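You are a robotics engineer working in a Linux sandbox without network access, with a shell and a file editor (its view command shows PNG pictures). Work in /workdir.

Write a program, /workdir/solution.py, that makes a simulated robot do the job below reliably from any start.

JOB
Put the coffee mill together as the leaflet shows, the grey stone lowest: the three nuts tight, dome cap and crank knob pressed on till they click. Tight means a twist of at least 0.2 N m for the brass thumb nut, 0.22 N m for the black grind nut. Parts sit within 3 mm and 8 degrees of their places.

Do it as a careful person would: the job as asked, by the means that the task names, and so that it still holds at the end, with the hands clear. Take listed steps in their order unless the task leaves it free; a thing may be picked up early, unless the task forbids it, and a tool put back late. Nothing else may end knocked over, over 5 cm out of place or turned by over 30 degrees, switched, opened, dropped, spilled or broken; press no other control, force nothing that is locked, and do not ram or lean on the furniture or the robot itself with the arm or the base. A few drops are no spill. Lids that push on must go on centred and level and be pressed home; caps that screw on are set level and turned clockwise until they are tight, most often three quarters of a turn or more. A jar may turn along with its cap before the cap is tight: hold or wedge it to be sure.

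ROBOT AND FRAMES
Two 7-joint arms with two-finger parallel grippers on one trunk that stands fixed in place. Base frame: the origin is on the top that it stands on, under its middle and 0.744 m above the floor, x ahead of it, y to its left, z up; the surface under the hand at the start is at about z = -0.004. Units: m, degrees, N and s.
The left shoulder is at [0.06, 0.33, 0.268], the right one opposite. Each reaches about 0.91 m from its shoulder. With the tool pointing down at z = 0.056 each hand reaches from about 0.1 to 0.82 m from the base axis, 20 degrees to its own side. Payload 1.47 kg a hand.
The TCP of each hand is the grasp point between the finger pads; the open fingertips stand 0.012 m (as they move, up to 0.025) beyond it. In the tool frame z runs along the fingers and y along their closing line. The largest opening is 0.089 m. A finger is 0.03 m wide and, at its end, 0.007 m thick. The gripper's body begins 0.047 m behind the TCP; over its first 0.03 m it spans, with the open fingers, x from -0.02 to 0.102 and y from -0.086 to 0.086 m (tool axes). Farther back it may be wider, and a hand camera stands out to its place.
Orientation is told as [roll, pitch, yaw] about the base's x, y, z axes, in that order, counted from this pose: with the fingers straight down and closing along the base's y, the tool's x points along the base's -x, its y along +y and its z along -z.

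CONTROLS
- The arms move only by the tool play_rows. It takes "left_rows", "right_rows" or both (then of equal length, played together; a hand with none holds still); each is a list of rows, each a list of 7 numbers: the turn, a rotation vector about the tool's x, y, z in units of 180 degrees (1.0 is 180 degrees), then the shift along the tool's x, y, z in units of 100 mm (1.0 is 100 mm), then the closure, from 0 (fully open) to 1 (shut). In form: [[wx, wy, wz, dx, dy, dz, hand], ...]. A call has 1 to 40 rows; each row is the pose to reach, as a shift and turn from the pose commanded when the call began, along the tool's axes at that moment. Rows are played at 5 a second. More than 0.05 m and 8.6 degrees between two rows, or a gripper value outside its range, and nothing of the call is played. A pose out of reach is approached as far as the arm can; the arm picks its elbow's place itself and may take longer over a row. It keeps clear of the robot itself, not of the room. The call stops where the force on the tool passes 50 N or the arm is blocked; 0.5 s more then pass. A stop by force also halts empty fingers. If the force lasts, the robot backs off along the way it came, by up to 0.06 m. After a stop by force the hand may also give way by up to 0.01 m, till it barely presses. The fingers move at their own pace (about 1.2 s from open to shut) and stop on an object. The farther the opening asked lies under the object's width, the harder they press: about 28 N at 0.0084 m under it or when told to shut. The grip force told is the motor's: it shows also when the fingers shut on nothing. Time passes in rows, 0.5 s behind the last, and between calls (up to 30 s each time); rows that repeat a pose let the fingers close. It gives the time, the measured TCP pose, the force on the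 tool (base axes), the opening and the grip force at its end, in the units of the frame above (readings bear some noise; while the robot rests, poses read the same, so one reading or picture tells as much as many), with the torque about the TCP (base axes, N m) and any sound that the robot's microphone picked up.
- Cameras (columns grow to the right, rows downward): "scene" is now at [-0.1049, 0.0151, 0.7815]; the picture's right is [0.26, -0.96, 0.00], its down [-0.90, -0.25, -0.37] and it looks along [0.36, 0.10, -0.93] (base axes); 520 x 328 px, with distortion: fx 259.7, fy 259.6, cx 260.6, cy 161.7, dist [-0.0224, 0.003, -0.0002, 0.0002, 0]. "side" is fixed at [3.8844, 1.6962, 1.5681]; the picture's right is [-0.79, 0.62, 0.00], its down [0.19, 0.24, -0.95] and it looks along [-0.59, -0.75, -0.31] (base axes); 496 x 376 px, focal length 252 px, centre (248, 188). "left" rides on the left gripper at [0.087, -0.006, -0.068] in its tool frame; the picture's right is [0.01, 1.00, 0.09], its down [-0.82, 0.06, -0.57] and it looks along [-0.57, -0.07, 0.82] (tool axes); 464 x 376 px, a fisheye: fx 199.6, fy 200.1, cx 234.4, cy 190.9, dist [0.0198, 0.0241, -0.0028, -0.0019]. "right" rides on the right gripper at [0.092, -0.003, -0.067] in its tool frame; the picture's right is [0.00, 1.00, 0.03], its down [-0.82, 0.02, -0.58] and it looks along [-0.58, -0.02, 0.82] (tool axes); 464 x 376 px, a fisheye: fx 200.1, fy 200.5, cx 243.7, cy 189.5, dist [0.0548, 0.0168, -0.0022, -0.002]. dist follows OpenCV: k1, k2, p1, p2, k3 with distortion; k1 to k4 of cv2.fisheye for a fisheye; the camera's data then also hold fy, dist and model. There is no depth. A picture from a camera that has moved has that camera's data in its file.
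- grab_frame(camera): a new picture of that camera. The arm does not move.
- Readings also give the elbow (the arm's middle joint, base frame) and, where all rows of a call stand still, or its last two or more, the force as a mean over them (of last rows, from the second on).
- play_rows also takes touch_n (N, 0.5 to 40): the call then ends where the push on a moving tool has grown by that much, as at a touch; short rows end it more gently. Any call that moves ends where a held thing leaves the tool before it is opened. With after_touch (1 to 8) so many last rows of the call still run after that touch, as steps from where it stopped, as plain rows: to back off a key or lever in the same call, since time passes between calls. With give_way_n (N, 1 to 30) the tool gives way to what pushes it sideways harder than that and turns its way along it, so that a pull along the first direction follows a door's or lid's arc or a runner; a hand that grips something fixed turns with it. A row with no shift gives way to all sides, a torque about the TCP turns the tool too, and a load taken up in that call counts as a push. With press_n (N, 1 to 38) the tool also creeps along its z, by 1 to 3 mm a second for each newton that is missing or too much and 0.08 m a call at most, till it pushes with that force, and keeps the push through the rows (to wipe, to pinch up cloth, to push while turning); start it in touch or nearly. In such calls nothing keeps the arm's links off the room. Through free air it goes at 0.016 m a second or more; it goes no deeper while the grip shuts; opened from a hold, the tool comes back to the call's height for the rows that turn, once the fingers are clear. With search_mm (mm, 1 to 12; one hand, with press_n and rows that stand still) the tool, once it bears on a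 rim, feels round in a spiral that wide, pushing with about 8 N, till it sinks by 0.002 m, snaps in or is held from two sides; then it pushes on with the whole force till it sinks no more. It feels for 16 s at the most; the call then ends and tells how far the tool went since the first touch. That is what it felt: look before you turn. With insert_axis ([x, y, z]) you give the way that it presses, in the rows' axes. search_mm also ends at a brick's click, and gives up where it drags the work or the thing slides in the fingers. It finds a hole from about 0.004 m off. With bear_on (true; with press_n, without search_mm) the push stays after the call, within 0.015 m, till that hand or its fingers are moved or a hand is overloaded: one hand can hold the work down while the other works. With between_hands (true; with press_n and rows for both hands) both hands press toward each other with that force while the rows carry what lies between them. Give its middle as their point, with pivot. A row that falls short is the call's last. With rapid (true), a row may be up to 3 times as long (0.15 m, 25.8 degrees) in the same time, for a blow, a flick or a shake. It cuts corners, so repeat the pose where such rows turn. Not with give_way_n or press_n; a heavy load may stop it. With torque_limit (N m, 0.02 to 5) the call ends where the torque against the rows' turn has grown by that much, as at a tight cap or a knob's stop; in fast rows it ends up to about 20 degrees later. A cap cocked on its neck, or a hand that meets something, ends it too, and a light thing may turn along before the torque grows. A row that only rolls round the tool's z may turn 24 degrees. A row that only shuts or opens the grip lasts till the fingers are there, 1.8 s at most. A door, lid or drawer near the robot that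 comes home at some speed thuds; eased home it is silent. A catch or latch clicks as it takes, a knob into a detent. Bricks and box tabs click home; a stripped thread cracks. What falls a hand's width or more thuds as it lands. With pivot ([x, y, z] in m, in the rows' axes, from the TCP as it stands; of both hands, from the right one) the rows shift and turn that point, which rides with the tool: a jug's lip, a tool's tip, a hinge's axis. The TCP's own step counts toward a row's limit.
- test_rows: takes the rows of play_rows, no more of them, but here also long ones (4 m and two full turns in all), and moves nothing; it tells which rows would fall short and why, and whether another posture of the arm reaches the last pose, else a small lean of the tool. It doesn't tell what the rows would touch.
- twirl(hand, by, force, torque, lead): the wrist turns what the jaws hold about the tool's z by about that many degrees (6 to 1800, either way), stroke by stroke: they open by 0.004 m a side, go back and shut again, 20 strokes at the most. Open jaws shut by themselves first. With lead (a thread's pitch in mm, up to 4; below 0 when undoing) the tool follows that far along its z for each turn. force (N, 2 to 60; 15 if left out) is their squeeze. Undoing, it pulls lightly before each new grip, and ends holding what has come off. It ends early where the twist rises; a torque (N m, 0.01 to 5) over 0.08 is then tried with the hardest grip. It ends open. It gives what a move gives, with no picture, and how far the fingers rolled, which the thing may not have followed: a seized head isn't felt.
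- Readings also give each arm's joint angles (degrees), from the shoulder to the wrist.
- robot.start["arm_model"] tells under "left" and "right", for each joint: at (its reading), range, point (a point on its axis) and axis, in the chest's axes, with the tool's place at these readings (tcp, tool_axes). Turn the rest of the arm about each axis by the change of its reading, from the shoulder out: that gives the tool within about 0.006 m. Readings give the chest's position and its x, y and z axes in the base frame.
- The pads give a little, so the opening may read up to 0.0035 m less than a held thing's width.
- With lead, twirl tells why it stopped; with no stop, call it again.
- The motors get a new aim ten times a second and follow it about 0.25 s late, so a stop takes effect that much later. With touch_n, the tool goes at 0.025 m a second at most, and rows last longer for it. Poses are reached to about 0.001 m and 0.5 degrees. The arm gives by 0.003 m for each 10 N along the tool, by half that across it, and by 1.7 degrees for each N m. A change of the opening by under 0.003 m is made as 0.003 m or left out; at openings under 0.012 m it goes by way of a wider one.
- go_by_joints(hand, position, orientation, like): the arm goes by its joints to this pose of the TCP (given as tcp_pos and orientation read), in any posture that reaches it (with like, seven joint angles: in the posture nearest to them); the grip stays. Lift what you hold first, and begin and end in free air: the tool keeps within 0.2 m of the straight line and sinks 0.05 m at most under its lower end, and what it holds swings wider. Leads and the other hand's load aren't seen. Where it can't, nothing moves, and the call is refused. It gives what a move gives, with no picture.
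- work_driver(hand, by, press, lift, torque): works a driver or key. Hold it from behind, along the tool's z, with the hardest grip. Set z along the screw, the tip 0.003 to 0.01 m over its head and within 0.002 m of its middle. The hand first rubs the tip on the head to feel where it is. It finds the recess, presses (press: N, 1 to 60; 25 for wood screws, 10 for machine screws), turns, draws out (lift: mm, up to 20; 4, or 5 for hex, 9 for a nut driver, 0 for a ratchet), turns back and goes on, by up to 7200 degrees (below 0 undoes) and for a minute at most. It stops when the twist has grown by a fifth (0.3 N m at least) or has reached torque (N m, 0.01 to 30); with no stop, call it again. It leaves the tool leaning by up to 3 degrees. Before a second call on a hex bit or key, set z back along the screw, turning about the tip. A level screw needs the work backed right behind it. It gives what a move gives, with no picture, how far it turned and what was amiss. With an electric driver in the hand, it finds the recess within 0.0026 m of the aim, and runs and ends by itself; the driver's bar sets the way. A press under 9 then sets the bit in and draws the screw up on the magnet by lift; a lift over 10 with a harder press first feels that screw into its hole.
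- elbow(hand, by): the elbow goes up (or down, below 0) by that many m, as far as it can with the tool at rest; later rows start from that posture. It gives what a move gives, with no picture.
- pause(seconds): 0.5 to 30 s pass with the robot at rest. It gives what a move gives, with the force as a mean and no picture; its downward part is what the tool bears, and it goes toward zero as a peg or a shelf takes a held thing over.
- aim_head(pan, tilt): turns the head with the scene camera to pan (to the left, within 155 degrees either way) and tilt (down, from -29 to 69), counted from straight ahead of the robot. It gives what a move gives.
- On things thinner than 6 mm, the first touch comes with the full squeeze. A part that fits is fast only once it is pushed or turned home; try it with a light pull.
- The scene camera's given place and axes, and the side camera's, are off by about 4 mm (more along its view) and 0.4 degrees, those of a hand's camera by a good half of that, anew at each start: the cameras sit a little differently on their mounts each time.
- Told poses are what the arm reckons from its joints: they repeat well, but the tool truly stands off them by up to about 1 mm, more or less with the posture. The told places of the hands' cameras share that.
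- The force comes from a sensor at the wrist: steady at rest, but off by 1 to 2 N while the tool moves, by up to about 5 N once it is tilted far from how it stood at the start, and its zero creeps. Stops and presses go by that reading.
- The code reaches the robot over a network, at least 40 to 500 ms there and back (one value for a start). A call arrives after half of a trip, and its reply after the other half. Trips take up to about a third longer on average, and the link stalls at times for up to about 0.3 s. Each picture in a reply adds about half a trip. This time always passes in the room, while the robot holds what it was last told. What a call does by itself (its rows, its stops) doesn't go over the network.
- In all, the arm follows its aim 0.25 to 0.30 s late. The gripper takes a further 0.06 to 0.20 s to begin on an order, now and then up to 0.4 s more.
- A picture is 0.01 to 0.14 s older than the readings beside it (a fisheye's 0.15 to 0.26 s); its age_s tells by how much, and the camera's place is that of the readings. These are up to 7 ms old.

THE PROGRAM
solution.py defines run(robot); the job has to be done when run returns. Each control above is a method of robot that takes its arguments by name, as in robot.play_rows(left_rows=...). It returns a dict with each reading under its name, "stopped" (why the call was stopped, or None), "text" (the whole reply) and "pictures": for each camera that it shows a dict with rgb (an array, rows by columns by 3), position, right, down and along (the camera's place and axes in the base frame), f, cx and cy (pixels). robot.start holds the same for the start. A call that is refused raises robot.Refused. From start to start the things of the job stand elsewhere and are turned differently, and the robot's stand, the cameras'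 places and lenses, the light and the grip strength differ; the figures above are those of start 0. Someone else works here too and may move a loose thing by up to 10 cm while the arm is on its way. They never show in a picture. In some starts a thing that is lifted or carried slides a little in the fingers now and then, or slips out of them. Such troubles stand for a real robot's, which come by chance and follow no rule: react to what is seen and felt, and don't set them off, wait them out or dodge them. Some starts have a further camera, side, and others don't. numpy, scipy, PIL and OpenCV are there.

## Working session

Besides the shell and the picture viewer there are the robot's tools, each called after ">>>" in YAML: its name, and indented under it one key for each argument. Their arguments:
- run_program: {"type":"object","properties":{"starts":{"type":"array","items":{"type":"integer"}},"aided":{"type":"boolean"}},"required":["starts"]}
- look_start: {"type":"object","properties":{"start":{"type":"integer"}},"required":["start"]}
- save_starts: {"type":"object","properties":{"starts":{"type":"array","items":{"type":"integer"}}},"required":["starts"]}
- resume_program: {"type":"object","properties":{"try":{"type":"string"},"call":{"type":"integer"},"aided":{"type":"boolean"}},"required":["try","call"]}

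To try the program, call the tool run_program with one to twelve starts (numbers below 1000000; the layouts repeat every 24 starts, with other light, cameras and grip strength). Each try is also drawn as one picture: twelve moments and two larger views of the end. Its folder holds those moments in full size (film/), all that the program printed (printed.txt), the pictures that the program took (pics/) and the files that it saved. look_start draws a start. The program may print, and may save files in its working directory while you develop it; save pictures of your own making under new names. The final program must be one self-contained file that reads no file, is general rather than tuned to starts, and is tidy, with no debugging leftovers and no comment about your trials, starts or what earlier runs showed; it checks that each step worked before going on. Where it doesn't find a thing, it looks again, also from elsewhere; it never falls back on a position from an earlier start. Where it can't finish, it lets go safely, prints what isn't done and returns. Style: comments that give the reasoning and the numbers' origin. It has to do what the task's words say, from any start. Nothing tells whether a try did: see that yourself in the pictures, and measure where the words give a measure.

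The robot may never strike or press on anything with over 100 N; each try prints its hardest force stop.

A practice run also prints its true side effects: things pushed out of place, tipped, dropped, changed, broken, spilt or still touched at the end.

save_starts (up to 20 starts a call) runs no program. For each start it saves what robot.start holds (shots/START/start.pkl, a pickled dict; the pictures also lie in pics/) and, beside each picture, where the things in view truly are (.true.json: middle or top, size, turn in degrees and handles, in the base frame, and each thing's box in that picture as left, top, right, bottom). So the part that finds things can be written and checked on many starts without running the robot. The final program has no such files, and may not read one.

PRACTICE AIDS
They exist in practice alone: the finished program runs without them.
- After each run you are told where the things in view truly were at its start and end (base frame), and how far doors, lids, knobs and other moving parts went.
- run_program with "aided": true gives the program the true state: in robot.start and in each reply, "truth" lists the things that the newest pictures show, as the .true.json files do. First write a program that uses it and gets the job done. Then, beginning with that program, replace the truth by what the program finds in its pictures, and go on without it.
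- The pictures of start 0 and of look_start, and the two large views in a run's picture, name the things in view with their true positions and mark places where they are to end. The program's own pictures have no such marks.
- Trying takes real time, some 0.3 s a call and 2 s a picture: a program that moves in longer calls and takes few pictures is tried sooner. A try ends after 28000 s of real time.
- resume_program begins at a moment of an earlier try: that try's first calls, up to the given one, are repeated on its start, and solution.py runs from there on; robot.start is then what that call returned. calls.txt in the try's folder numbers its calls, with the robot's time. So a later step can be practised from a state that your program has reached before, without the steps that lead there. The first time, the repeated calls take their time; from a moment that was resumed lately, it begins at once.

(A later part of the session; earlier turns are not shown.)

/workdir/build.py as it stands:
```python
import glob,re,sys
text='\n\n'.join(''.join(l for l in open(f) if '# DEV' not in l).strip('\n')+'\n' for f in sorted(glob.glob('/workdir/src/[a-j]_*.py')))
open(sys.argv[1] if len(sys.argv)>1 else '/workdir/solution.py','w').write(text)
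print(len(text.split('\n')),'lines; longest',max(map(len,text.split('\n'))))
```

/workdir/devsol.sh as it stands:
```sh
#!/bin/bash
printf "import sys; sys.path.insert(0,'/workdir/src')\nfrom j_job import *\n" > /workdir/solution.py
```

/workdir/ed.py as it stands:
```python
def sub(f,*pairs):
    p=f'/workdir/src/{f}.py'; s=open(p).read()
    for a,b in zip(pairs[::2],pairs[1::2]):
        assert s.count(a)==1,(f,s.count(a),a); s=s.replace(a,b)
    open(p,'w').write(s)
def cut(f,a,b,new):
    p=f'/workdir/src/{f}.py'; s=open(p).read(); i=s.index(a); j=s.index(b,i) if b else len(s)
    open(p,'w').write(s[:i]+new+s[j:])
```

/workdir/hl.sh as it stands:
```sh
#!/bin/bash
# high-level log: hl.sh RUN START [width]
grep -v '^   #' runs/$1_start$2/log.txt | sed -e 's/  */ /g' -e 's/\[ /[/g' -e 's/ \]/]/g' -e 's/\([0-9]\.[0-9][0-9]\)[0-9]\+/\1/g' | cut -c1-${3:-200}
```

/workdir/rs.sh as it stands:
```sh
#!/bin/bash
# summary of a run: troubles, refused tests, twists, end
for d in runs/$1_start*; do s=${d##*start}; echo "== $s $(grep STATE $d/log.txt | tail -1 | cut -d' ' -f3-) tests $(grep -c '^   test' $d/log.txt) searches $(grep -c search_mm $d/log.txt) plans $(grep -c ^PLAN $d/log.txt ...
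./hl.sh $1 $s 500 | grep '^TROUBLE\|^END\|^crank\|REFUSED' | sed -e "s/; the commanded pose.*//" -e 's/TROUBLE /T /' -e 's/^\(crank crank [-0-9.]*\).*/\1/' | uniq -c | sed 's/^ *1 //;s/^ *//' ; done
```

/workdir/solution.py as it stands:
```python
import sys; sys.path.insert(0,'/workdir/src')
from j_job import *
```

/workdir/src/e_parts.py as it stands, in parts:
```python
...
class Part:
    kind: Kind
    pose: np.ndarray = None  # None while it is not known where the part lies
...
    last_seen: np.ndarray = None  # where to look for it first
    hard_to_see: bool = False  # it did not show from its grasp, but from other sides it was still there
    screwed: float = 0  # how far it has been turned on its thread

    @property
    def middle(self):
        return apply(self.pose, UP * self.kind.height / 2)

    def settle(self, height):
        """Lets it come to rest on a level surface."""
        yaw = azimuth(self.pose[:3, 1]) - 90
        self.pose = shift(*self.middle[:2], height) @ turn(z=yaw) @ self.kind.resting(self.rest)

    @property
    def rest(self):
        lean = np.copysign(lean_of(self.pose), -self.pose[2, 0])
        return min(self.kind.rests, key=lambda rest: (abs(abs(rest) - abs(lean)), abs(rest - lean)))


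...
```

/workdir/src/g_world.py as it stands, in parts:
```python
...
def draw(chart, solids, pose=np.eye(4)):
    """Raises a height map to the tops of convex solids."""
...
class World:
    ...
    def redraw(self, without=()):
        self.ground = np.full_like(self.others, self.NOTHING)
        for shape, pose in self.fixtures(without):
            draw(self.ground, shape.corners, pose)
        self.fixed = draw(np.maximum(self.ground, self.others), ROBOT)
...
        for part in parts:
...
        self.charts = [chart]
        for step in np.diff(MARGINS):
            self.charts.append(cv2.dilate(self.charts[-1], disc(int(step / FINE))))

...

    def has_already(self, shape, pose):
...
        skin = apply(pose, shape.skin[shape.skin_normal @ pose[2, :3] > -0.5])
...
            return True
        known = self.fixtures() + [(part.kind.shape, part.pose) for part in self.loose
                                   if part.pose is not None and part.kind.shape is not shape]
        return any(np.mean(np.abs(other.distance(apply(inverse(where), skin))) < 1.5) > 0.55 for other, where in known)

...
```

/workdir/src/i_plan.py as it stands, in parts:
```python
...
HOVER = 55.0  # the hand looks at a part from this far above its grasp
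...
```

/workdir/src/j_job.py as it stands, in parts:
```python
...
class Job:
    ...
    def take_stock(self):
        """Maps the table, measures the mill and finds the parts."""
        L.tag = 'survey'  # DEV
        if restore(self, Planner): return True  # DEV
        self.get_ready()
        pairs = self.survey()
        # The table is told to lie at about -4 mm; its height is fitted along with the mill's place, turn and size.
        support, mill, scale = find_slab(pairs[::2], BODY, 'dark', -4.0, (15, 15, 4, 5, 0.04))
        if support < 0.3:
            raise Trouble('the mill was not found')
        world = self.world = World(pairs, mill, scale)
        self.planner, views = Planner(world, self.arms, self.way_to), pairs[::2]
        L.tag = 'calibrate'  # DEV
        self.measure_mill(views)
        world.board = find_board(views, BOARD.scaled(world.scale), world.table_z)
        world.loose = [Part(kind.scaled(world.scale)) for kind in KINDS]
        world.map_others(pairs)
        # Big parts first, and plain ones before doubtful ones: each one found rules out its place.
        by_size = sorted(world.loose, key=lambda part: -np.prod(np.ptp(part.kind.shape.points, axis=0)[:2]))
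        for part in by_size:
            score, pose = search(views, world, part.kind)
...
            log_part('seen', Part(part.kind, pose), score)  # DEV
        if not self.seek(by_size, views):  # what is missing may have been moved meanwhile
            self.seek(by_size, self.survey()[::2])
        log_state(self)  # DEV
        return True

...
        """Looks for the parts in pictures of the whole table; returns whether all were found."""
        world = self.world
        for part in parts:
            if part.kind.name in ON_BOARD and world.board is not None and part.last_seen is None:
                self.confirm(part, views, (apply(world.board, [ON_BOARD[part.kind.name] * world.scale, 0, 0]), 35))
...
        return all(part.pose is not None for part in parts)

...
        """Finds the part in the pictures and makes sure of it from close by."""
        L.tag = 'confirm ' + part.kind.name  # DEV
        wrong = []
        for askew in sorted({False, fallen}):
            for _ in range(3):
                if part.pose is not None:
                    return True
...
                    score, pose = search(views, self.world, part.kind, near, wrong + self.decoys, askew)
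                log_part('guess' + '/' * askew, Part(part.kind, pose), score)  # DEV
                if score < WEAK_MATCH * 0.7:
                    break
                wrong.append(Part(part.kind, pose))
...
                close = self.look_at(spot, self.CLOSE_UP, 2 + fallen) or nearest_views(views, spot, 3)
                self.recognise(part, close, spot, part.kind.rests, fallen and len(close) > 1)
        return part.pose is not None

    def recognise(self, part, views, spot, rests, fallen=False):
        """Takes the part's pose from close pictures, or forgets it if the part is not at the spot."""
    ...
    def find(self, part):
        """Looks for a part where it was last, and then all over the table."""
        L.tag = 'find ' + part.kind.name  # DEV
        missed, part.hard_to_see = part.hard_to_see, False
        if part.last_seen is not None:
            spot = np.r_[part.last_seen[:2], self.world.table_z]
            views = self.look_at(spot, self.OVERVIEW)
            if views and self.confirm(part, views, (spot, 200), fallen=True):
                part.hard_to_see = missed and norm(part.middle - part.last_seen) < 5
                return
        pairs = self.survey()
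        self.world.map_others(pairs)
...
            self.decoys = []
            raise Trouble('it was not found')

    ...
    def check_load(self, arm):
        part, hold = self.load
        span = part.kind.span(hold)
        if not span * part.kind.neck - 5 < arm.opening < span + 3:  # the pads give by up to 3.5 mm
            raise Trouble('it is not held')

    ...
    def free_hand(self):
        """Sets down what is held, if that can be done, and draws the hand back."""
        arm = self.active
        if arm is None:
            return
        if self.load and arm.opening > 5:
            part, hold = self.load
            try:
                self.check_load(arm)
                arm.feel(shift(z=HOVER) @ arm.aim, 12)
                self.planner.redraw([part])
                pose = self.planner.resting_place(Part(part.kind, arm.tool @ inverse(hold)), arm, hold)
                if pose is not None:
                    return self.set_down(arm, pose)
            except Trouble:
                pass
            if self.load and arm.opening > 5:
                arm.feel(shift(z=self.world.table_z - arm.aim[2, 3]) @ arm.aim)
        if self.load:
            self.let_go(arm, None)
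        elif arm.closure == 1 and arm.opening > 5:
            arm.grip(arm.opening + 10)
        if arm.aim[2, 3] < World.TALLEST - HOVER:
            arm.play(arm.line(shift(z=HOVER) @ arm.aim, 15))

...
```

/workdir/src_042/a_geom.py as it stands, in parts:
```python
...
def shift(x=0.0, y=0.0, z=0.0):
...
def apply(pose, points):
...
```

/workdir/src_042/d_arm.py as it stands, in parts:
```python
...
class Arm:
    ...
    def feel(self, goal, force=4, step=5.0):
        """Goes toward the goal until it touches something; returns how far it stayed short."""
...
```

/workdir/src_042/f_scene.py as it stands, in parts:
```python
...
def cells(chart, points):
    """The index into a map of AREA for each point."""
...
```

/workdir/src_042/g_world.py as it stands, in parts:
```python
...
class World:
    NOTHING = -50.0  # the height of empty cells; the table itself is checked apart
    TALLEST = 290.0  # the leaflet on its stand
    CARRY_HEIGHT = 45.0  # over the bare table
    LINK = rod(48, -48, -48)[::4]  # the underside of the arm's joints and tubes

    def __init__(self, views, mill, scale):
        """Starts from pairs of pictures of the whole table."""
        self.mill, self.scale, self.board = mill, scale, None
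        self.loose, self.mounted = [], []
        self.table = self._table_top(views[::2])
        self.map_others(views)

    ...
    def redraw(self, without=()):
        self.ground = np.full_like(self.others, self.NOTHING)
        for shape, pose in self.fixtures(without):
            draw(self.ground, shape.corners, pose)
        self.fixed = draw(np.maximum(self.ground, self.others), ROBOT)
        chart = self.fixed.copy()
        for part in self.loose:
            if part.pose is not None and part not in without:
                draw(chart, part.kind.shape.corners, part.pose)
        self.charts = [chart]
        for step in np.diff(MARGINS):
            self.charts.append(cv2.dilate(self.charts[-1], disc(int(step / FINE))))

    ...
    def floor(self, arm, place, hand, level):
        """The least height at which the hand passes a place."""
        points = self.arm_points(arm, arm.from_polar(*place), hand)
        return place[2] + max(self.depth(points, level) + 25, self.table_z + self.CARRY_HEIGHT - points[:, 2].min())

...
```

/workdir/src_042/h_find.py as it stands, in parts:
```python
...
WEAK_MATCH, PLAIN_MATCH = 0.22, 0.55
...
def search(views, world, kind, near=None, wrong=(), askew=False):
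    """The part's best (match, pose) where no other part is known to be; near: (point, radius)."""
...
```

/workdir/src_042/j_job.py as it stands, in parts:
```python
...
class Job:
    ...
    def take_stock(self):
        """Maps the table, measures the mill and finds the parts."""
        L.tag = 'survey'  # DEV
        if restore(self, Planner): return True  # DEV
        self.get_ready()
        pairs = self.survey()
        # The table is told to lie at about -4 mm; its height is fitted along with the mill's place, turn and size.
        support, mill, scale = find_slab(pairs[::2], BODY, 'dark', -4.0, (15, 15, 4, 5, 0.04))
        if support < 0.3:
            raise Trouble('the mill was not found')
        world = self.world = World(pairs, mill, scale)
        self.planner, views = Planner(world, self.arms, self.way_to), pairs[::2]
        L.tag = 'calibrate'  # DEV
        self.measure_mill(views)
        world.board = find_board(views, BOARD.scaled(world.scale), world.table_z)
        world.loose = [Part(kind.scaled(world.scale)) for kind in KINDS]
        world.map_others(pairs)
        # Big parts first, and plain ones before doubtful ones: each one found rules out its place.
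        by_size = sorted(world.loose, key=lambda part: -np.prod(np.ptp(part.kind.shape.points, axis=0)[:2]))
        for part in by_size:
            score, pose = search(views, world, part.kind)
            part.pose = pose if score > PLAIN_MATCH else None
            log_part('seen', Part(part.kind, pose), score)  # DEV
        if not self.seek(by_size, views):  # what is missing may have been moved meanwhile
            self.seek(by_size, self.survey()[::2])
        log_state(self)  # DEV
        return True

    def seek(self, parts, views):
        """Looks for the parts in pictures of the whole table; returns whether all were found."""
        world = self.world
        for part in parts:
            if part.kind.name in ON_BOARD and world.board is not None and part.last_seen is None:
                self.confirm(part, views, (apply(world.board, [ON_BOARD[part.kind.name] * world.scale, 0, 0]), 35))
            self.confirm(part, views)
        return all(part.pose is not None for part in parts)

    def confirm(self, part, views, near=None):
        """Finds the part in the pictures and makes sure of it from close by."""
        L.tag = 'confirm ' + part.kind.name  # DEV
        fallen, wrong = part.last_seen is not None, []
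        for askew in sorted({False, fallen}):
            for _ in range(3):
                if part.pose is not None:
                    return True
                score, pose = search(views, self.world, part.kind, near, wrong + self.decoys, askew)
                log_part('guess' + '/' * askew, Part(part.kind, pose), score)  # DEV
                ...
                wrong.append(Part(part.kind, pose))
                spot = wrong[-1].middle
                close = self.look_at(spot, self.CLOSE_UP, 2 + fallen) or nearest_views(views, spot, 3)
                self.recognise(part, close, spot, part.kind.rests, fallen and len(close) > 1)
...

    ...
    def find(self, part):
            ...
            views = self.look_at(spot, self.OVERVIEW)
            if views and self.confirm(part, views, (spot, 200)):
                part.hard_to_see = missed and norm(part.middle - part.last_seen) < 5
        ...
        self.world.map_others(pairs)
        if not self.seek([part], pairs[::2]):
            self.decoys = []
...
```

```bash
cd /workdir && python - <<'E'
from ed import *
sub('e_parts','''    last_seen: np.ndarray = None''','''    guess: np.ndarray = None  # its likeliest pose, which the hand keeps clear of meanwhile
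    last_seen: np.ndarray = None''')
sub('g_world','''    CARRY_HEIGHT = 45.0  # over the bare table
''','',
'''        chart = self.fixed.copy()
        for part in self.loose:
            if part.pose is not None and part not in without:
                draw(chart, part.kind.shape.corners, part.pose)
''','''        chart, parts = self.fixed.copy(), [part for part in self.loose if part not in without]
        for part in parts:
            part.guess = part.guess if part.pose is None else part.pose
            if part.guess is not None:
                draw(chart, part.kind.shape.corners, part.guess)
        # How high the hand keeps over the bare table; a part that is not on the map may be 90 mm tall.
        self.clearance = 110 if any(part.pose is None for part in parts) else 45
''',
'self.CARRY_HEIGHT','self.clearance',
'''    def has_already(self, shape, pose):
        """Whether a shape at that pose would merely repeat the surface of something that is known."""
        skin = apply(pose, shape.skin[shape.skin_normal @ pose[2, :3] > -0.5])
''','''    def has_already(self, shape, pose):
        """Whether a shape at that pose would lie within the robot, or merely repeat the surface of a known thing."""
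        skin = apply(pose, shape.skin[shape.skin_normal @ pose[2, :3] > -0.5])
        index = cells(self.fixed, skin)
        if np.mean(self.fixed[index] > np.max([self.ground[index], self.others[index], skin[:, 2] + 5], axis=0)) > 0.3:
            return True
''')
sub('j_job','''            part.pose = pose if score > PLAIN_MATCH else None
''','''            part.pose, part.guess = pose if score > PLAIN_MATCH else None, pose
''',
'''    def seek(self, parts, views):''','''    def seek(self, parts, views, fallen=False):''',
'''            self.confirm(part, views)
''','''            self.confirm(part, views, None, fallen)
''',
'''    def confirm(self, part, views, near=None):''','''    def confirm(self, part, views, near, fallen=False):''',
'''        fallen, wrong = part.last_seen is not None, []
''','''        wrong = []
''',
'''                score, pose = search(views, self.world, part.kind, near, wrong + self.decoys, askew)
''','''                score, pose = search(views, self.world, part.kind, near, wrong, askew)
                if self.decoys and score < 2 * WEAK_MATCH:  # a better match is the part itself, missed by the fingers
                    score, pose = search(views, self.world, part.kind, near, wrong + self.decoys, askew)
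''',
'''                spot = wrong[-1].middle
''','''                part.guess, spot = pose, wrong[-1].middle
''',
'''self.confirm(part, views, (spot, 200)):''','''self.confirm(part, views, (spot, 200), fallen=True):''',
'''        if not self.seek([part], pairs[::2]):''','''        if not self.seek([part], pairs[::2], fallen=True):''',
'''        part, hold = self.load
        self.world.redraw()
''','''        part, hold = self.load
        self.world.redraw([part])
''',
'''                arm.feel(shift(z=HOVER) @ arm.aim, 12)
                self.planner.redraw(())
''','''                arm.feel(shift(z=HOVER) @ arm.aim, 12)
                self.planner.redraw([part])
''')
E
grep -n "Part(" src/*.py | grep -o "Part([^()]*,[^()]*,[^()]*)" | head; grep -n "redraw(" src/j_job.py src/h_find.py | cut -c1-110; python t39.py | tail -2
```

```text
src/j_job.py:101:        self.planner.redraw(())
src/j_job.py:137:        self.planner.redraw(())
src/j_job.py:293:        self.world.redraw()
src/j_job.py:336:        self.world.redraw([part])
src/j_job.py:367:                self.planner.redraw([part])
src/j_job.py:468:        self.planner.redraw([part])
0.6412351628796169 [246.97 111.85   2.6 ] 3.8098807334899902
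   [247. 111.  -3.] 90 0.8 [247. 112.   3.]
```

```bash
cd /workdir && python - <<'E'
from ed import *
sub('j_job','''                self.recognise(part, close, spot, part.kind.rests, fallen and len(close) > 1)
        return part.pose is not None''','''                self.recognise(part, close, spot, part.kind.rests, fallen and len(close) > 1)
        part.guess = part.pose
        return part.pose is not None''')
E
python build.py /tmp/c.py && python lint.py /tmp/c.py | head -5; ./devsol.sh
```

```text
2377 lines; longest 120
used once: []
undefined: {'trouble', 'refusal'}
```

>>> run_program:
  starts: [368,369,370,371,372,373,374,375]
  aided: true

```text
start 368: the program ran to its end; ended at 1953 s after 1387 calls; force stops 0; side effects: none; picture: runs/044_start368/film.png
truly, at the start (base frame, m): grounds drawer middle [0.304, -0.179, 0.011], turned -142.0 degrees; grey bed stone middle [0.175, -0.21, 0.002], turned 42.0 degrees; white runner stone middle [0.079, -0.236, 0.002], turned -150.0 degrees; square drive sleeve middle [0.551, -0.061, 0.043], turned 44.0 degrees; stone casing middle [0.115, 0.027, 0.013], turned -84.0 degrees; copper hopper middle [0.192, 0.169, 0.013], turned 59.0 degrees; feed worm middle [0.201, 0.006, 0.019], turned 14.0 degrees; mill crank middle [0.625, 0.077, 0.005], turned -12.0 degrees; thrust washer middle [0.615, -0.075, 0.012], turned -19.0 degrees; red spacer middle [0.569, 0.008, 0.0], turned 6.0 degrees; brass thumb nut middle [0.519, -0.014, 0.002], turned 122.0 degrees; brass thumb nut middle [0.628, 0.188, 0.002], turned 168.0 degrees; black grind nut middle [0.42, 0.176, 0.001], turned -174.0 degrees; dome cap middle [0.585, 0.14, 0.002], turned 45.0 degrees; crank knob middle [0.873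, -0.011, 0.007], turned 15.0 degrees; leaflet middle [0.466, 0.322, 0.127], turned 3.0 degrees
truly, at the end (base frame, m): grounds drawer middle [0.392, -0.024, 0.019], turned 4.0 degrees; white runner stone middle [0.39, -0.001, 0.081], turned 96.0 degrees; stone casing middle [0.389, -0.001, 0.075], turned -85.0 degrees; copper hopper middle [0.39, -0.001, 0.112], turned -176.0 degrees; feed worm middle [0.389, 0.0, 0.114], turned -86.0 degrees; mill crank middle [0.414, 0.001, 0.15], turned 4.0 degrees; thrust washer middle [0.39, -0.001, 0.155], turned 96.0 degrees; brass thumb nut middle [0.46, 0.004, 0.104], turned 76.0 degrees; brass thumb nut middle [0.319, -0.006, 0.104], turned -143.0 degrees; black grind nut middle [0.389, -0.001, 0.175], turned 78.0 degrees; dome cap middle [0.389, -0.001, 0.193], turned 60.0 degrees; crank knob middle [0.468, 0.005, 0.164], turned 168.0 degrees

start 369: the program ran to its end; ended at 1848 s after 1329 calls; force stops 0; side effects: none; picture: runs/044_start369/film.png
truly, at the start (base frame, m): grounds drawer middle [0.286, 0.344, 0.013], turned -108.0 degrees; grey bed stone middle [0.479, 0.16, 0.005], turned -151.0 degrees; white runner stone middle [0.403, 0.464, 0.005], turned 18.0 degrees; square drive sleeve middle [0.166, 0.023, 0.042], turned 166.0 degrees; stone casing middle [0.532, 0.331, 0.015], turned 46.0 degrees; copper hopper middle [0.641, 0.2, 0.015], turned -46.0 degrees; feed worm middle [0.42, 0.006, 0.02], turned 79.0 degrees; mill crank middle [0.183, -0.277, 0.007], turned -68.0 degrees; thrust washer middle [0.126, -0.025, 0.014], turned -117.0 degrees; red spacer middle [0.033, -0.162, 0.011], turned -52.0 degrees; brass thumb nut middle [0.331, -0.038, 0.005],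 turned -166.0 degrees; brass thumb nut middle [0.251, -0.013, 0.005], turned -105.0 degrees; black grind nut middle [0.045, 0.146, 0.004], turned -129.0 degrees; dome cap middle [0.272, -0.206, 0.005], turned 175.0 degrees; crank knob middle [0.32, -0.133, 0.01], turned 77.0 degrees; leaflet middle [0.502, -0.189, 0.129], turned -120.0 degrees
truly, at the end (base frame, m): grounds drawer middle [0.297, 0.116, 0.021], turned -130.0 degrees; stone casing middle [0.314, 0.102, 0.072], turned -104.0 degrees; copper hopper middle [0.314, 0.102, 0.107], turned 50.0 degrees; feed worm middle [0.313, 0.103, 0.108], turned 50.0 degrees; mill crank middle [0.299, 0.085, 0.141], turned -130.0 degrees; thrust washer middle [0.313, 0.103, 0.146], turned -144.0 degrees; brass thumb nut middle [0.355, 0.153, 0.1], turned -167.0 degrees; brass thumb nut middle [0.271, 0.052, 0.1], turned 166.0 degrees; black grind nut middle [0.313, 0.102, 0.165], turned 177.0 degrees; dome cap middle [0.313, 0.102, 0.181], turned 71.0 degrees; crank knob middle [0.267, 0.047, 0.154], turned -76.0 degrees

start 370: the program ran to its end; ended at 2242 s after 1258 calls; force stops 0; side effects: none; picture: runs/044_start370/film.png
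truly, at the start (base frame, m): grounds drawer middle [0.055, 0.207, 0.011], turned 36.0 degrees; grey bed stone middle [0.258, 0.275, 0.002], turned 133.0 degrees; white runner stone middle [0.309, 0.51, 0.002], turned 76.0 degrees; square drive sleeve middle [0.233, -0.042, 0.042], turned 10.0 degrees; stone casing middle [0.23, 0.38, 0.012], turned -144.0 degrees; copper hopper middle [0.405, 0.172, 0.012], turned -101.0 degrees; feed worm middle [0.34, 0.359, 0.018], turned -23.0 degrees; mill crank middle [0.407, 0.009, 0.005], turned 9.0 degrees; thrust washer middle [0.225, -0.103, 0.012], turned 81.0 degrees; red spacer middle [0.115, -0.034, 0.0], turned -174.0 degrees; brass thumb nut middle [0.403, -0.34, 0.001], turned 95.0 degrees; brass thumb nut middle [0.475, -0.219, 0.001], turned 23.0 degrees; black grind nut middle [0.389, -0.076, 0.0], turned 74.0 degrees; dome cap middle [0.351, -0.115, 0.002], turned -2.0 degrees; crank knob middle [0.557, -0.132, 0.007], turned 94.0 degrees; coffee pot middle [0.595, -0.407, 0.088], turned -59.0 degrees
truly, at the end (base frame, m): grounds drawer middle [0.239, 0.102, 0.019], turned -92.0 degrees; grey bed stone middle [0.261, 0.101, 0.064], turned -1.0 degrees; white runner stone middle [0.262, 0.101, 0.08], turned -2.0 degrees; square drive sleeve middle [0.262, 0.101, 0.112], turned -4.0 degrees; stone casing middle [0.262, 0.101, 0.074], turned -144.0 degrees; copper hopper middle [0.262, 0.101, 0.111], turned -92.0 degrees; feed worm middle [0.262, 0.101, 0.113], turned 178.0 degrees; mill crank middle [0.261, 0.077, 0.148], turned -92.0 degrees; brass thumb nut middle [0.264, 0.171, 0.104], turned -80.0 degrees; brass thumb nut middle [0.259, 0.031, 0.104], turned -32.0 degrees; black grind nut middle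 [0.261, 0.101, 0.174], turned -123.0 degrees; dome cap middle [0.261, 0.101, 0.191], turned -46.0 degrees; crank knob middle [0.259, 0.024, 0.162], turned -150.0 degrees

start 371: the program ran to its end; ended at 1688 s after 1201 calls; force stops 0; side effects: none; picture: runs/044_start371/film.png
truly, at the start (base frame, m): grounds drawer middle [0.188, 0.326, 0.014], turned 83.0 degrees; grey bed stone middle [0.341, 0.675, 0.005], turned -108.0 degrees; white runner stone middle [0.18, 0.573, 0.005], turned 84.0 degrees; square drive sleeve middle [0.325, 0.049, 0.046], turned 42.0 degrees; stone casing middle [0.519, 0.158, 0.016], turned 163.0 degrees; copper hopper middle [0.518, 0.591, 0.016], turned -115.0 degrees; feed worm middle [0.382, 0.429, 0.022], turned -81.0 degrees; mill crank middle [0.548, -0.134, 0.008], turned -49.0 degrees; thrust washer middle [0.317, -0.016, 0.015], turned 65.0 degrees; red spacer middle [0.427, 0.003, 0.003], turned 105.0 degrees; brass thumb nut middle [0.112, -0.063, 0.005], turned -43.0 degrees; brass thumb nut middle [0.35, -0.275, 0.005], turned -85.0 degrees; black grind nut middle [0.455, -0.186, 0.004], turned -134.0 degrees; dome cap middle [0.2, -0.107, 0.005], turned 145.0 degrees; crank knob middle [0.398, -0.096, 0.011], turned -73.0 degrees; coffee pot middle [0.679, -0.338, 0.089], turned -66.0 degrees
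truly, at the end (base frame, m): grounds drawer middle [0.327, 0.195, 0.023], turned -94.0 degrees; stone casing middle [0.349, 0.191, 0.079], turned -157.0 degrees; copper hopper middle [0.351, 0.192, 0.117], turned -94.0 degrees; feed worm middle [0.351, 0.192, 0.119], turned 176.0 degrees; mill crank middle [0.349, 0.167, 0.156], turned -94.0 degrees; thrust washer middle [0.35, 0.192, 0.161], turned 89.0 degrees; brass thumb nut middle [0.345, 0.121, 0.11], turned -13.0 degrees; brass thumb nut middle [0.356, 0.264, 0.11], turned 132.0 degrees; black grind nut middle [0.35, 0.192, 0.182], turned 14.0 degrees; dome cap middle [0.35, 0.192, 0.199], turned 26.0 degrees; crank knob middle [0.345, 0.113, 0.17], turned -150.0 degrees

start 372: the program ran to its end; ended at 1496 s after 1117 calls; force stops 0; side effects: none; picture: runs/044_start372/film.png
truly, at the start (base frame, m): grounds drawer middle [0.3, 0.321, 0.017], turned 120.0 degrees; grey bed stone middle [0.529, 0.088, 0.008], turned 61.0 degrees; white runner stone middle [0.266, -0.123, 0.008], turned -2.0 degrees; square drive sleeve middle [0.265, 0.058, 0.049], turned -11.0 degrees; stone casing middle [0.431, 0.38, 0.018], turned 76.0 degrees; copper hopper middle [0.698, 0.235, 0.018], turned 164.0 degrees; feed worm middle [0.644, 0.338, 0.025], turned -25.0 degrees; mill crank middle [0.755, 0.471, 0.01], turned 84.0 degrees; thrust washer middle [0.233, 0.008, 0.018], turned 73.0 degrees; red spacer middle [0.185, -0.19, 0.006], turned 101.0 degrees; brass thumb nut middle [0.227, -0.167, 0.007], turned 85.0 degrees; brass thumb nut middle [0.16, -0.01, 0.016], turned -38.0 degrees; black grind nut middle [0.441, 0.485, 0.006], turned -130.0 degrees; dome cap middle [0.443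, 0.063, 0.008], turned -106.0 degrees; crank knob middle [0.155, 0.136, 0.013], turned 109.0 degrees; parts board middle [0.193, -0.032, 0.013], turned -130.0 degrees
truly, at the end (base frame, m): grounds drawer middle [0.38, 0.177, 0.025], turned -136.0 degrees; white runner stone middle [0.396, 0.159, 0.088], turned -136.0 degrees; stone casing middle [0.396, 0.16, 0.082], turned 106.0 degrees; copper hopper middle [0.396, 0.16, 0.12], turned 44.0 degrees; feed worm middle [0.396, 0.16, 0.122], turned 44.0 degrees; mill crank middle [0.378, 0.142, 0.159], turned -136.0 degrees; thrust washer middle [0.396, 0.16, 0.164], turned 34.0 degrees; brass thumb nut middle [0.344, 0.11, 0.112], turned 21.0 degrees; brass thumb nut middle [0.448, 0.21, 0.112], turned 82.0 degrees; black grind nut middle [0.396, 0.16, 0.185], turned -89.0 degrees; dome cap middle [0.396, 0.16, 0.204], turned -32.0 degrees; crank knob middle [0.338, 0.104, 0.173], turned 104.0 degrees

start 373: the program ran to its end; ended at 1731 s after 1084 calls; force stops 0; side effects: none; picture: runs/044_start373/film.png
truly, at the start (base frame, m): grounds drawer middle [0.449, 0.181, 0.012], turned 174.0 degrees; grey bed stone middle [0.362, 0.251, 0.004], turned 77.0 degrees; white runner stone middle [0.251, 0.25, 0.004], turned -66.0 degrees; square drive sleeve middle [0.243, -0.075, 0.042], turned 142.0 degrees; stone casing middle [0.406, 0.327, 0.014], turned -112.0 degrees; copper hopper middle [0.548, 0.433, 0.014], turned -83.0 degrees; feed worm middle [0.378, 0.444, 0.02], turned 173.0 degrees; mill crank middle [0.291, 0.379, 0.006], turned -77.0 degrees; thrust washer middle [0.224, -0.138, 0.013], turned -83.0 degrees; red spacer middle [0.219, 0.16, 0.002], turned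 -18.0 degrees; brass thumb nut middle [0.38, -0.213, 0.003], turned 147.0 degrees; brass thumb nut middle [0.448, -0.195, 0.003], turned 64.0 degrees; black grind nut middle [0.398, -0.304, 0.002], turned -38.0 degrees; crank knob middle [0.46, -0.083, 0.009], turned -127.0 degrees
truly, at the end (base frame, m): grounds drawer middle [0.326, 0.086, 0.02], turned -93.0 degrees; white runner stone middle [0.348, 0.085, 0.079], turned 178.0 degrees; square drive sleeve middle [0.348, 0.085, 0.11], turned 88.0 degrees; stone casing middle [0.348, 0.085, 0.073], turned -127.0 degrees; copper hopper middle [0.349, 0.084, 0.109], turned 88.0 degrees; feed worm middle [0.349, 0.085, 0.111], turned -2.0 degrees; mill crank middle [0.348, 0.061, 0.145], turned -92.0 degrees; thrust washer middle [0.348, 0.085, 0.15], turned -109.0 degrees; brass thumb nut middle [0.345, 0.018, 0.102], turned -62.0 degrees; brass thumb nut middle [0.351, 0.153, 0.102], turned 109.0 degrees; black grind nut middle [0.348, 0.085, 0.17], turned -130.0 degrees; dome cap middle [0.348, 0.085, 0.186], turned 91.0 degrees; crank knob middle [0.346, 0.01, 0.159], turned -122.0 degrees

start 374: the program ran to its end; ended at 1916 s after 1395 calls; force stops 0; side effects: none; picture: runs/044_start374/film.png
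truly, at the start (base frame, m): grounds drawer middle [0.378, -0.009, 0.016], turned 10.0 degrees; grey bed stone middle [0.273, 0.419, 0.006], turned -116.0 degrees; white runner stone middle [0.18, 0.515, 0.006], turned 131.0 degrees; square drive sleeve middle [0.278, 0.081, 0.048], turned 99.0 degrees; stone casing middle [0.437, 0.313, 0.017], turned -123.0 degrees; copper hopper middle [0.539, 0.577, 0.017], turned -177.0 degrees; feed worm middle [0.473, 0.208, 0.024], turned -161.0 degrees; mill crank middle [0.468, 0.451, 0.009], turned 48.0 degrees; thrust washer middle [0.251, 0.012, 0.017], turned 86.0 degrees; red spacer middle [0.325, -0.23, 0.004], turned -53.0 degrees; brass thumb nut middle [0.122, 0.119, 0.006], turned -43.0 degrees; brass thumb nut middle [0.362, 0.126, 0.014], turned -56.0 degrees; black grind nut middle [0.267, -0.246, 0.005], turned 65.0 degrees; dome cap middle [0.488, 0.097, 0.006], turned -162.0 degrees; crank knob middle [0.444, -0.059, 0.012], turned -15.0 degrees; coffee pot middle [0.618, -0.248, 0.093], turned -59.0 degrees
truly, at the end (base frame, m): grounds drawer middle [0.305, 0.237, 0.024], turned -95.0 degrees; stone casing middle [0.328, 0.234, 0.082], turned 87.0 degrees; copper hopper middle [0.329, 0.235, 0.12], turned -95.0 degrees; feed worm middle [0.329, 0.234, 0.122], turned 174.0 degrees; mill crank middle [0.326, 0.209, 0.159], turned -96.0 degrees; thrust washer middle [0.328, 0.235, 0.164], turned 114.0 degrees; brass thumb nut middle [0.322, 0.162, 0.112], turned -81.0 degrees; brass thumb nut middle [0.335, 0.308, 0.112], turned 37.0 degrees; black grind nut middle [0.328, 0.235, 0.186], turned 12.0 degrees; dome cap middle [0.328, 0.235, 0.203], turned 141.0 degrees; crank knob middle [0.32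, 0.154, 0.174], turned 150.0 degrees

start 375: the program ran to its end; ended at 1739 s after 1270 calls; force stops 0; side effects: none; picture: runs/044_start375/film.png
truly, at the start (base frame, m): grounds drawer middle [0.421, 0.006, 0.012], turned -45.0 degrees; grey bed stone middle [0.454, 0.21, 0.003], turned 86.0 degrees; white runner stone middle [0.473, 0.294, 0.003], turned -3.0 degrees; square drive sleeve middle [0.292, -0.019, 0.042], turned 69.0 degrees; stone casing middle [0.125, 0.221, 0.013], turned 147.0 degrees; copper hopper middle [0.509, 0.489, 0.013], turned -171.0 degrees; feed worm middle [0.276, 0.568, 0.019], turned 89.0 degrees; mill crank middle [0.196, 0.358, 0.006], turned -132.0 degrees; thrust washer middle [0.293, -0.058, 0.013], turned -116.0 degrees; red spacer middle [0.215, -0.301, 0.001], turned -174.0 degrees; brass thumb nut middle [0.479, 0.12, 0.003], turned -4.0 degrees; brass thumb nut middle [0.114, 0.011, 0.003], turned 153.0 degrees; black grind nut middle [0.39, -0.212, 0.002], turned 88.0 degrees; dome cap middle [0.173, 0.026, 0.003], turned 146.0 degrees; crank knob middle [0.343, 0.279, 0.008], turned 57.0 degrees; parts board middle [0.286, -0.11, 0.008], turned -97.0 degrees
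truly, at the end (base frame, m): grounds drawer middle [0.316, 0.15, 0.02], turned -91.0 degrees; stone casing middle [0.337, 0.149, 0.073], turned -63.0 degrees; copper hopper middle [0.338, 0.149, 0.109], turned 89.0 degrees; feed worm middle [0.338, 0.149, 0.111], turned -91.0 degrees; mill crank middle [0.338, 0.126, 0.146], turned -92.0 degrees; thrust washer middle [0.338, 0.15, 0.15], turned -150.0 degrees; brass thumb nut middle [0.339, 0.218, 0.102], turned -73.0 degrees; brass thumb nut middle [0.336, 0.082, 0.102], turned -40.0 degrees; black grind nut middle [0.338, 0.15, 0.17], turned -52.0 degrees; dome cap middle [0.338, 0.15, 0.187], turned 41.0 degrees; crank knob middle [0.336, 0.075, 0.159], turned 88.0 degrees
```

```bash
cd /workdir; cp -r src src_044; ./rs.sh 044 | grep -v "^END\|^crank" | cut -c1-150 | head -50; grep -h "^twists" runs/04[34]_start*/log.txt | tr -s ' ' | cut -c1-200 | awk 'NR%6==0' | head -12; grep -h "^press" runs/044_start37[0-2]/log.txt | cut -c1-90 | head -20
```

```text
== 368 1346 mounted 15 t1912.8 r2084 cpu147 tests 0 searches 1 plans 21
T pick white stone Moved('it lies otherwise')
T pick worm Moved('it lies otherwise')
T put grind nut Trouble('stopped (left hand): the held thing left the tool
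T pick grind nut Moved('it is not between the fingers')
== 369 1287 mounted 15 t1802.6 r2102 cpu154 tests 5 searches 3 plans 19
T pick grind nut Moved('it is no longer there')
== 370 1217 mounted 15 t2186.5 r2427 cpu230 tests 2 searches 6 plans 17
== 371 1157 mounted 15 t1644.7 r1982 cpu146 tests 6 searches 4 plans 18
T put thumb nut Trouble('stopped in row 6 (left hand): the held thing left the tool
== 372 1078 mounted 15 t1461.0 r1697 cpu110 tests 0 searches 6 plans 17
T pick casing Moved('it is not between the fingers')
== 373 1019 mounted 15 t1653.0 r1879 cpu107 tests 0 searches 8 plans 17
== 374 1353 mounted 15 t1876.1 r2197 cpu191 tests 0 searches 6 plans 19
T set thumb nut Trouble('stopped in row 4 (left hand): the held thing left the tool
T put thumb nut Trouble('stopped in row 1 (left hand): the held thing left the tool
== 375 1230 mounted 15 t1698.7 r1978 cpu136 tests 39 searches 6 plans 26
4 T pick spacer NoWay(Refused('it found no way there; nothing moved'))
2 T pick knob NoWay('there is no clear way')
twists [0.32 0.4 0.35] -0.03
twists [0.1 0.1 0.12 0.12 0.14 0.15 0.14 0.17 0.16 0.16 0.16 0.16 0.2 0.17 0.21 0.22 0.22 0.22 0.26 0.21 0.23 0.24 0.26 0.3 0.42] 0.015
twists [0.17 0.14 0.2 0.16] -0.02
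twists [ 0.23 0.17 0.16 0.08 0.03 -0.05 0.23 0.21 0.21 0.2 0.3 0.38 0.38] 0.01
twists [0.38 0.45 0.49] 0.0
twists [0.04 0.08 0.07 0.1 0.12 0.21 0.23 0.3 0.35 0.42] 0.005
twists [ 0.11 0.03 -0.08 0.23 0.15 0.3 0.2 0.31 0.32 0.36] 0.04
twists [0.14 0.11 0.13 0.11 0.12 0.14 0.16 0.21 0.18 0.21 0.21 0.23 0.24 0.33 0.22 0.29 0.41 0.45] 0.0
twists [0.29 0.38 0.32] -0.04
press 12 2.6048809554966965 2.804880955496685 None
press 18 2.6048809554966965 1.4048809554966795 snap
press home 2.6048809554966965 1.4048809554966795 None
press 12 1.2896298316845787 1.2896298316845787 None
press 18 1.2896298316845787 1.189629831684556 None
press 24 1.2896298316845787 -0.11037016831542701 snap
press home 1.2896298316845787 -0.11037016831542701 None
press 12 2.5219993683996336 2.5219993683996336 None
press 18 2.5219993683996336 2.5219993683996336 None
press 24 2.5219993683996336 1.7219993683996222 snap
press home 2.5219993683996336 1.4219993683996393 None
press 12 1.4610946875317836 0.16109468753177225 snap
press home 1.4610946875317836 -0.03890531246821638 None
press 12 2.3862372256623416 2.3862372256623416 None
press 18 2.3862372256623416 2.3862372256623416 snap
press home 2.3862372256623416 2.3862372256623416 None
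press 12 1.4141791181576764 1.3141791181576536 None
press 18 1.4141791181576764 0.11417911815766502 snap
press home 1.4141791181576764 0.11417911815766502 None
```

```bash
cd /workdir && for s in 044_start375 043_start364 043_start360; do echo == $s; grep -h "^PLAN\|^TROUBLE" runs/$s/log.txt | tr -s ' ' | sed -e 's/\.[0-9]*//g' -e 's/\[ /[/g' -e 's/ \]/]/g' | cut -c1-100 | awk '/TROUBLE/||!/mount/{if(prev!="")print prev; print; prev=""; next} {prev=$0}' | head -24; done
```

```text
== 044_start375
PLAN worm left mount 0 [47 321 61 91 0] [-33 331 153 4 0]
PLAN crank left [40 133] 3 [18 167 27 30 25] [-27 467 27 87 25]
PLAN spacer left mount 3 [-76 650 22 46 0] [-33 331 179 33 -0]
TROUBLE pick spacer NoWay(Refused('it found no way there; nothing moved'))
PLAN spacer left mount 7 [-76 650 22 1 -0] [-33 331 179 33 -0]
TROUBLE pick spacer NoWay(Refused('it found no way there; nothing moved'))
PLAN spacer left mount 10 [-76 650 22 91 -0] [-33 331 179 33 -0]
TROUBLE pick spacer NoWay(Refused('it found no way there; nothing moved'))
PLAN spacer left mount 13 [-76 650 22 -43 -0] [-33 331 179 33 -0]
TROUBLE pick spacer NoWay(Refused('it found no way there; nothing moved'))
PLAN spacer right [201 88] 2 [9 163 26 -24 15] [37 461 26 7 15]
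PLAN cap right mount 0 [72 373 23 32 0] [59 554 206 -59 -0]
PLAN knob left [-238 52] 3 [-9 290 27 67 15] [9 326 27 5 15]
PLAN knob right [-211 127] 5 [66 773 26 128 25] [58 789 27 46 -53]
TROUBLE pick knob NoWay('there is no clear way')
PLAN knob right [-211 127] 14 [66 773 26 128 25] [58 789 27 46 -53]
TROUBLE pick knob NoWay('there is no clear way')
PLAN knob left [-246 47] 1 [9 321 28 5 -0] [9 321 28 35 0]
PLAN knob right [-211 127] 12 [66 766 26 -21 -35] [58 790 31 -133 43]
== 043_start364
PLAN crank right [422 139] 2 [76 598 26 110 -15] [13 403 26 16 -15]
PLAN drawer left [-29 124] 0 [55 326 25 39 -0] [-14 424 25 -30 -0]
PLAN thumb nut left mount 0 [-41 439 22 -33 -0] [-34 348 119 -55 0]
PLAN thumb nut right [188 69] 5 [72 479 21 -75 -45] [42 475 22 -117 35]
TROUBLE pick thumb nut Moved('it seems to lie the other way round')
PLAN thumb nut right [-231 -0] 10 [71 480 23 106 35] [68 805 17 -23 -45]
PLAN worm right mount 4 [75 710 57 46 -0] [61 603 148 27 -0]
TROUBLE pick worm NoWay(Refused('it found no way there; nothing moved'))
PLAN worm right mount 6 [75 710 57 1 -0] [61 603 148 72 -0]
TROUBLE pick worm NoWay(Refused('it found no way there; nothing moved'))
PLAN worm right mount 10 [75 710 57 -43 -0] [61 603 148 27 -0]
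TROUBLE pick worm NoWay(Refused('it found no way there; nothing moved'))
PLAN worm right mount 13 [75 710 57 -88 -0] [61 603 148 72 -0]
TROUBLE pick worm NoWay(Refused('it found no way there; nothing moved'))
PLAN worm left [187 69] 2 [10 181 56 51 15] [-43 480 56 -16 15]
PLAN cap right mount 1 [68 430 20 66 -0] [61 603 200 28 0]
PLAN knob left [169 67] 4 [-25 443 25 107 -0] [-43 474 25 -46 -0]
PLAN knob left [187 69] 1 [-43 480 23 -46 25] [-45 473 24 90 -53]
TROUBLE pick knob Moved('it lies otherwise')
PLAN knob left [187 69] 6 [-43 486 23 138 -35] [-44 473 28 -90 43]
== 043_start360
PLAN knob left [-135 -260] 1 [-26 295 30 65 0] [-41 524 30 11 -0]
PLAN drawer right [-414 -209] 6 [93 470 29 133 -15] [9 315 29 5 -15]
PLAN drawer right mount 0 [9 321 29 5 0] [62 530 39 -67 -0]
PLAN grey stone right [-37 -209] 10 [110 241 24 -74 -35] [50 538 24 69 -35]
PLAN sleeve right mount 2 [74 658 90 -87 -0] [75 497 162 -77 0]
TROUBLE put sleeve Trouble('the arm fell short')
PLAN white stone left mount 1 [53 169 24 -37 33] [-56 229 105 -36 33]
TROUBLE pick white stone Moved('it is not between the fingers')
PLAN white stone left mount 1 [84 174 24 40 33] [-55 231 105 -22 33]
TROUBLE put white stone Trouble('stopped (left hand): the held thing left the tool; the commanded po
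PLAN thumb nut left mount 1 [23 301 26 -23 -0] [-64 279 130 -25 -0]
PLAN thumb nut left [-244 -68] 0 [28 482 26 -103 0] [-67 463 26 7 -0]
PLAN thumb nut right mount 1 [52 292 26 97 -0] [76 568 130 13 0]
TROUBLE put thumb nut NoWay(Refused('it found no way there; nothing moved'))
PLAN thumb nut right mount 1 [61 243 26 103 -0] [76 568 130 -136 -0]
TROUBLE put thumb nut Trouble('stopped (right hand): the held thing left the tool; the commanded pos
PLAN grind nut left mount 2 [-75 628 22 75 -0] [-54 220 201 39 -0]
PLAN cap right [-244 -116] 4 [87 542 28 137 25] [44 331 28 -14 25]
PLAN cap right mount 0 [45 321 24 -15 0] [75 497 218 -75 -0]
PLAN knob right [-215 -182] 2 [37 510 27 112 -35] [40 401 33 -10 43]
```

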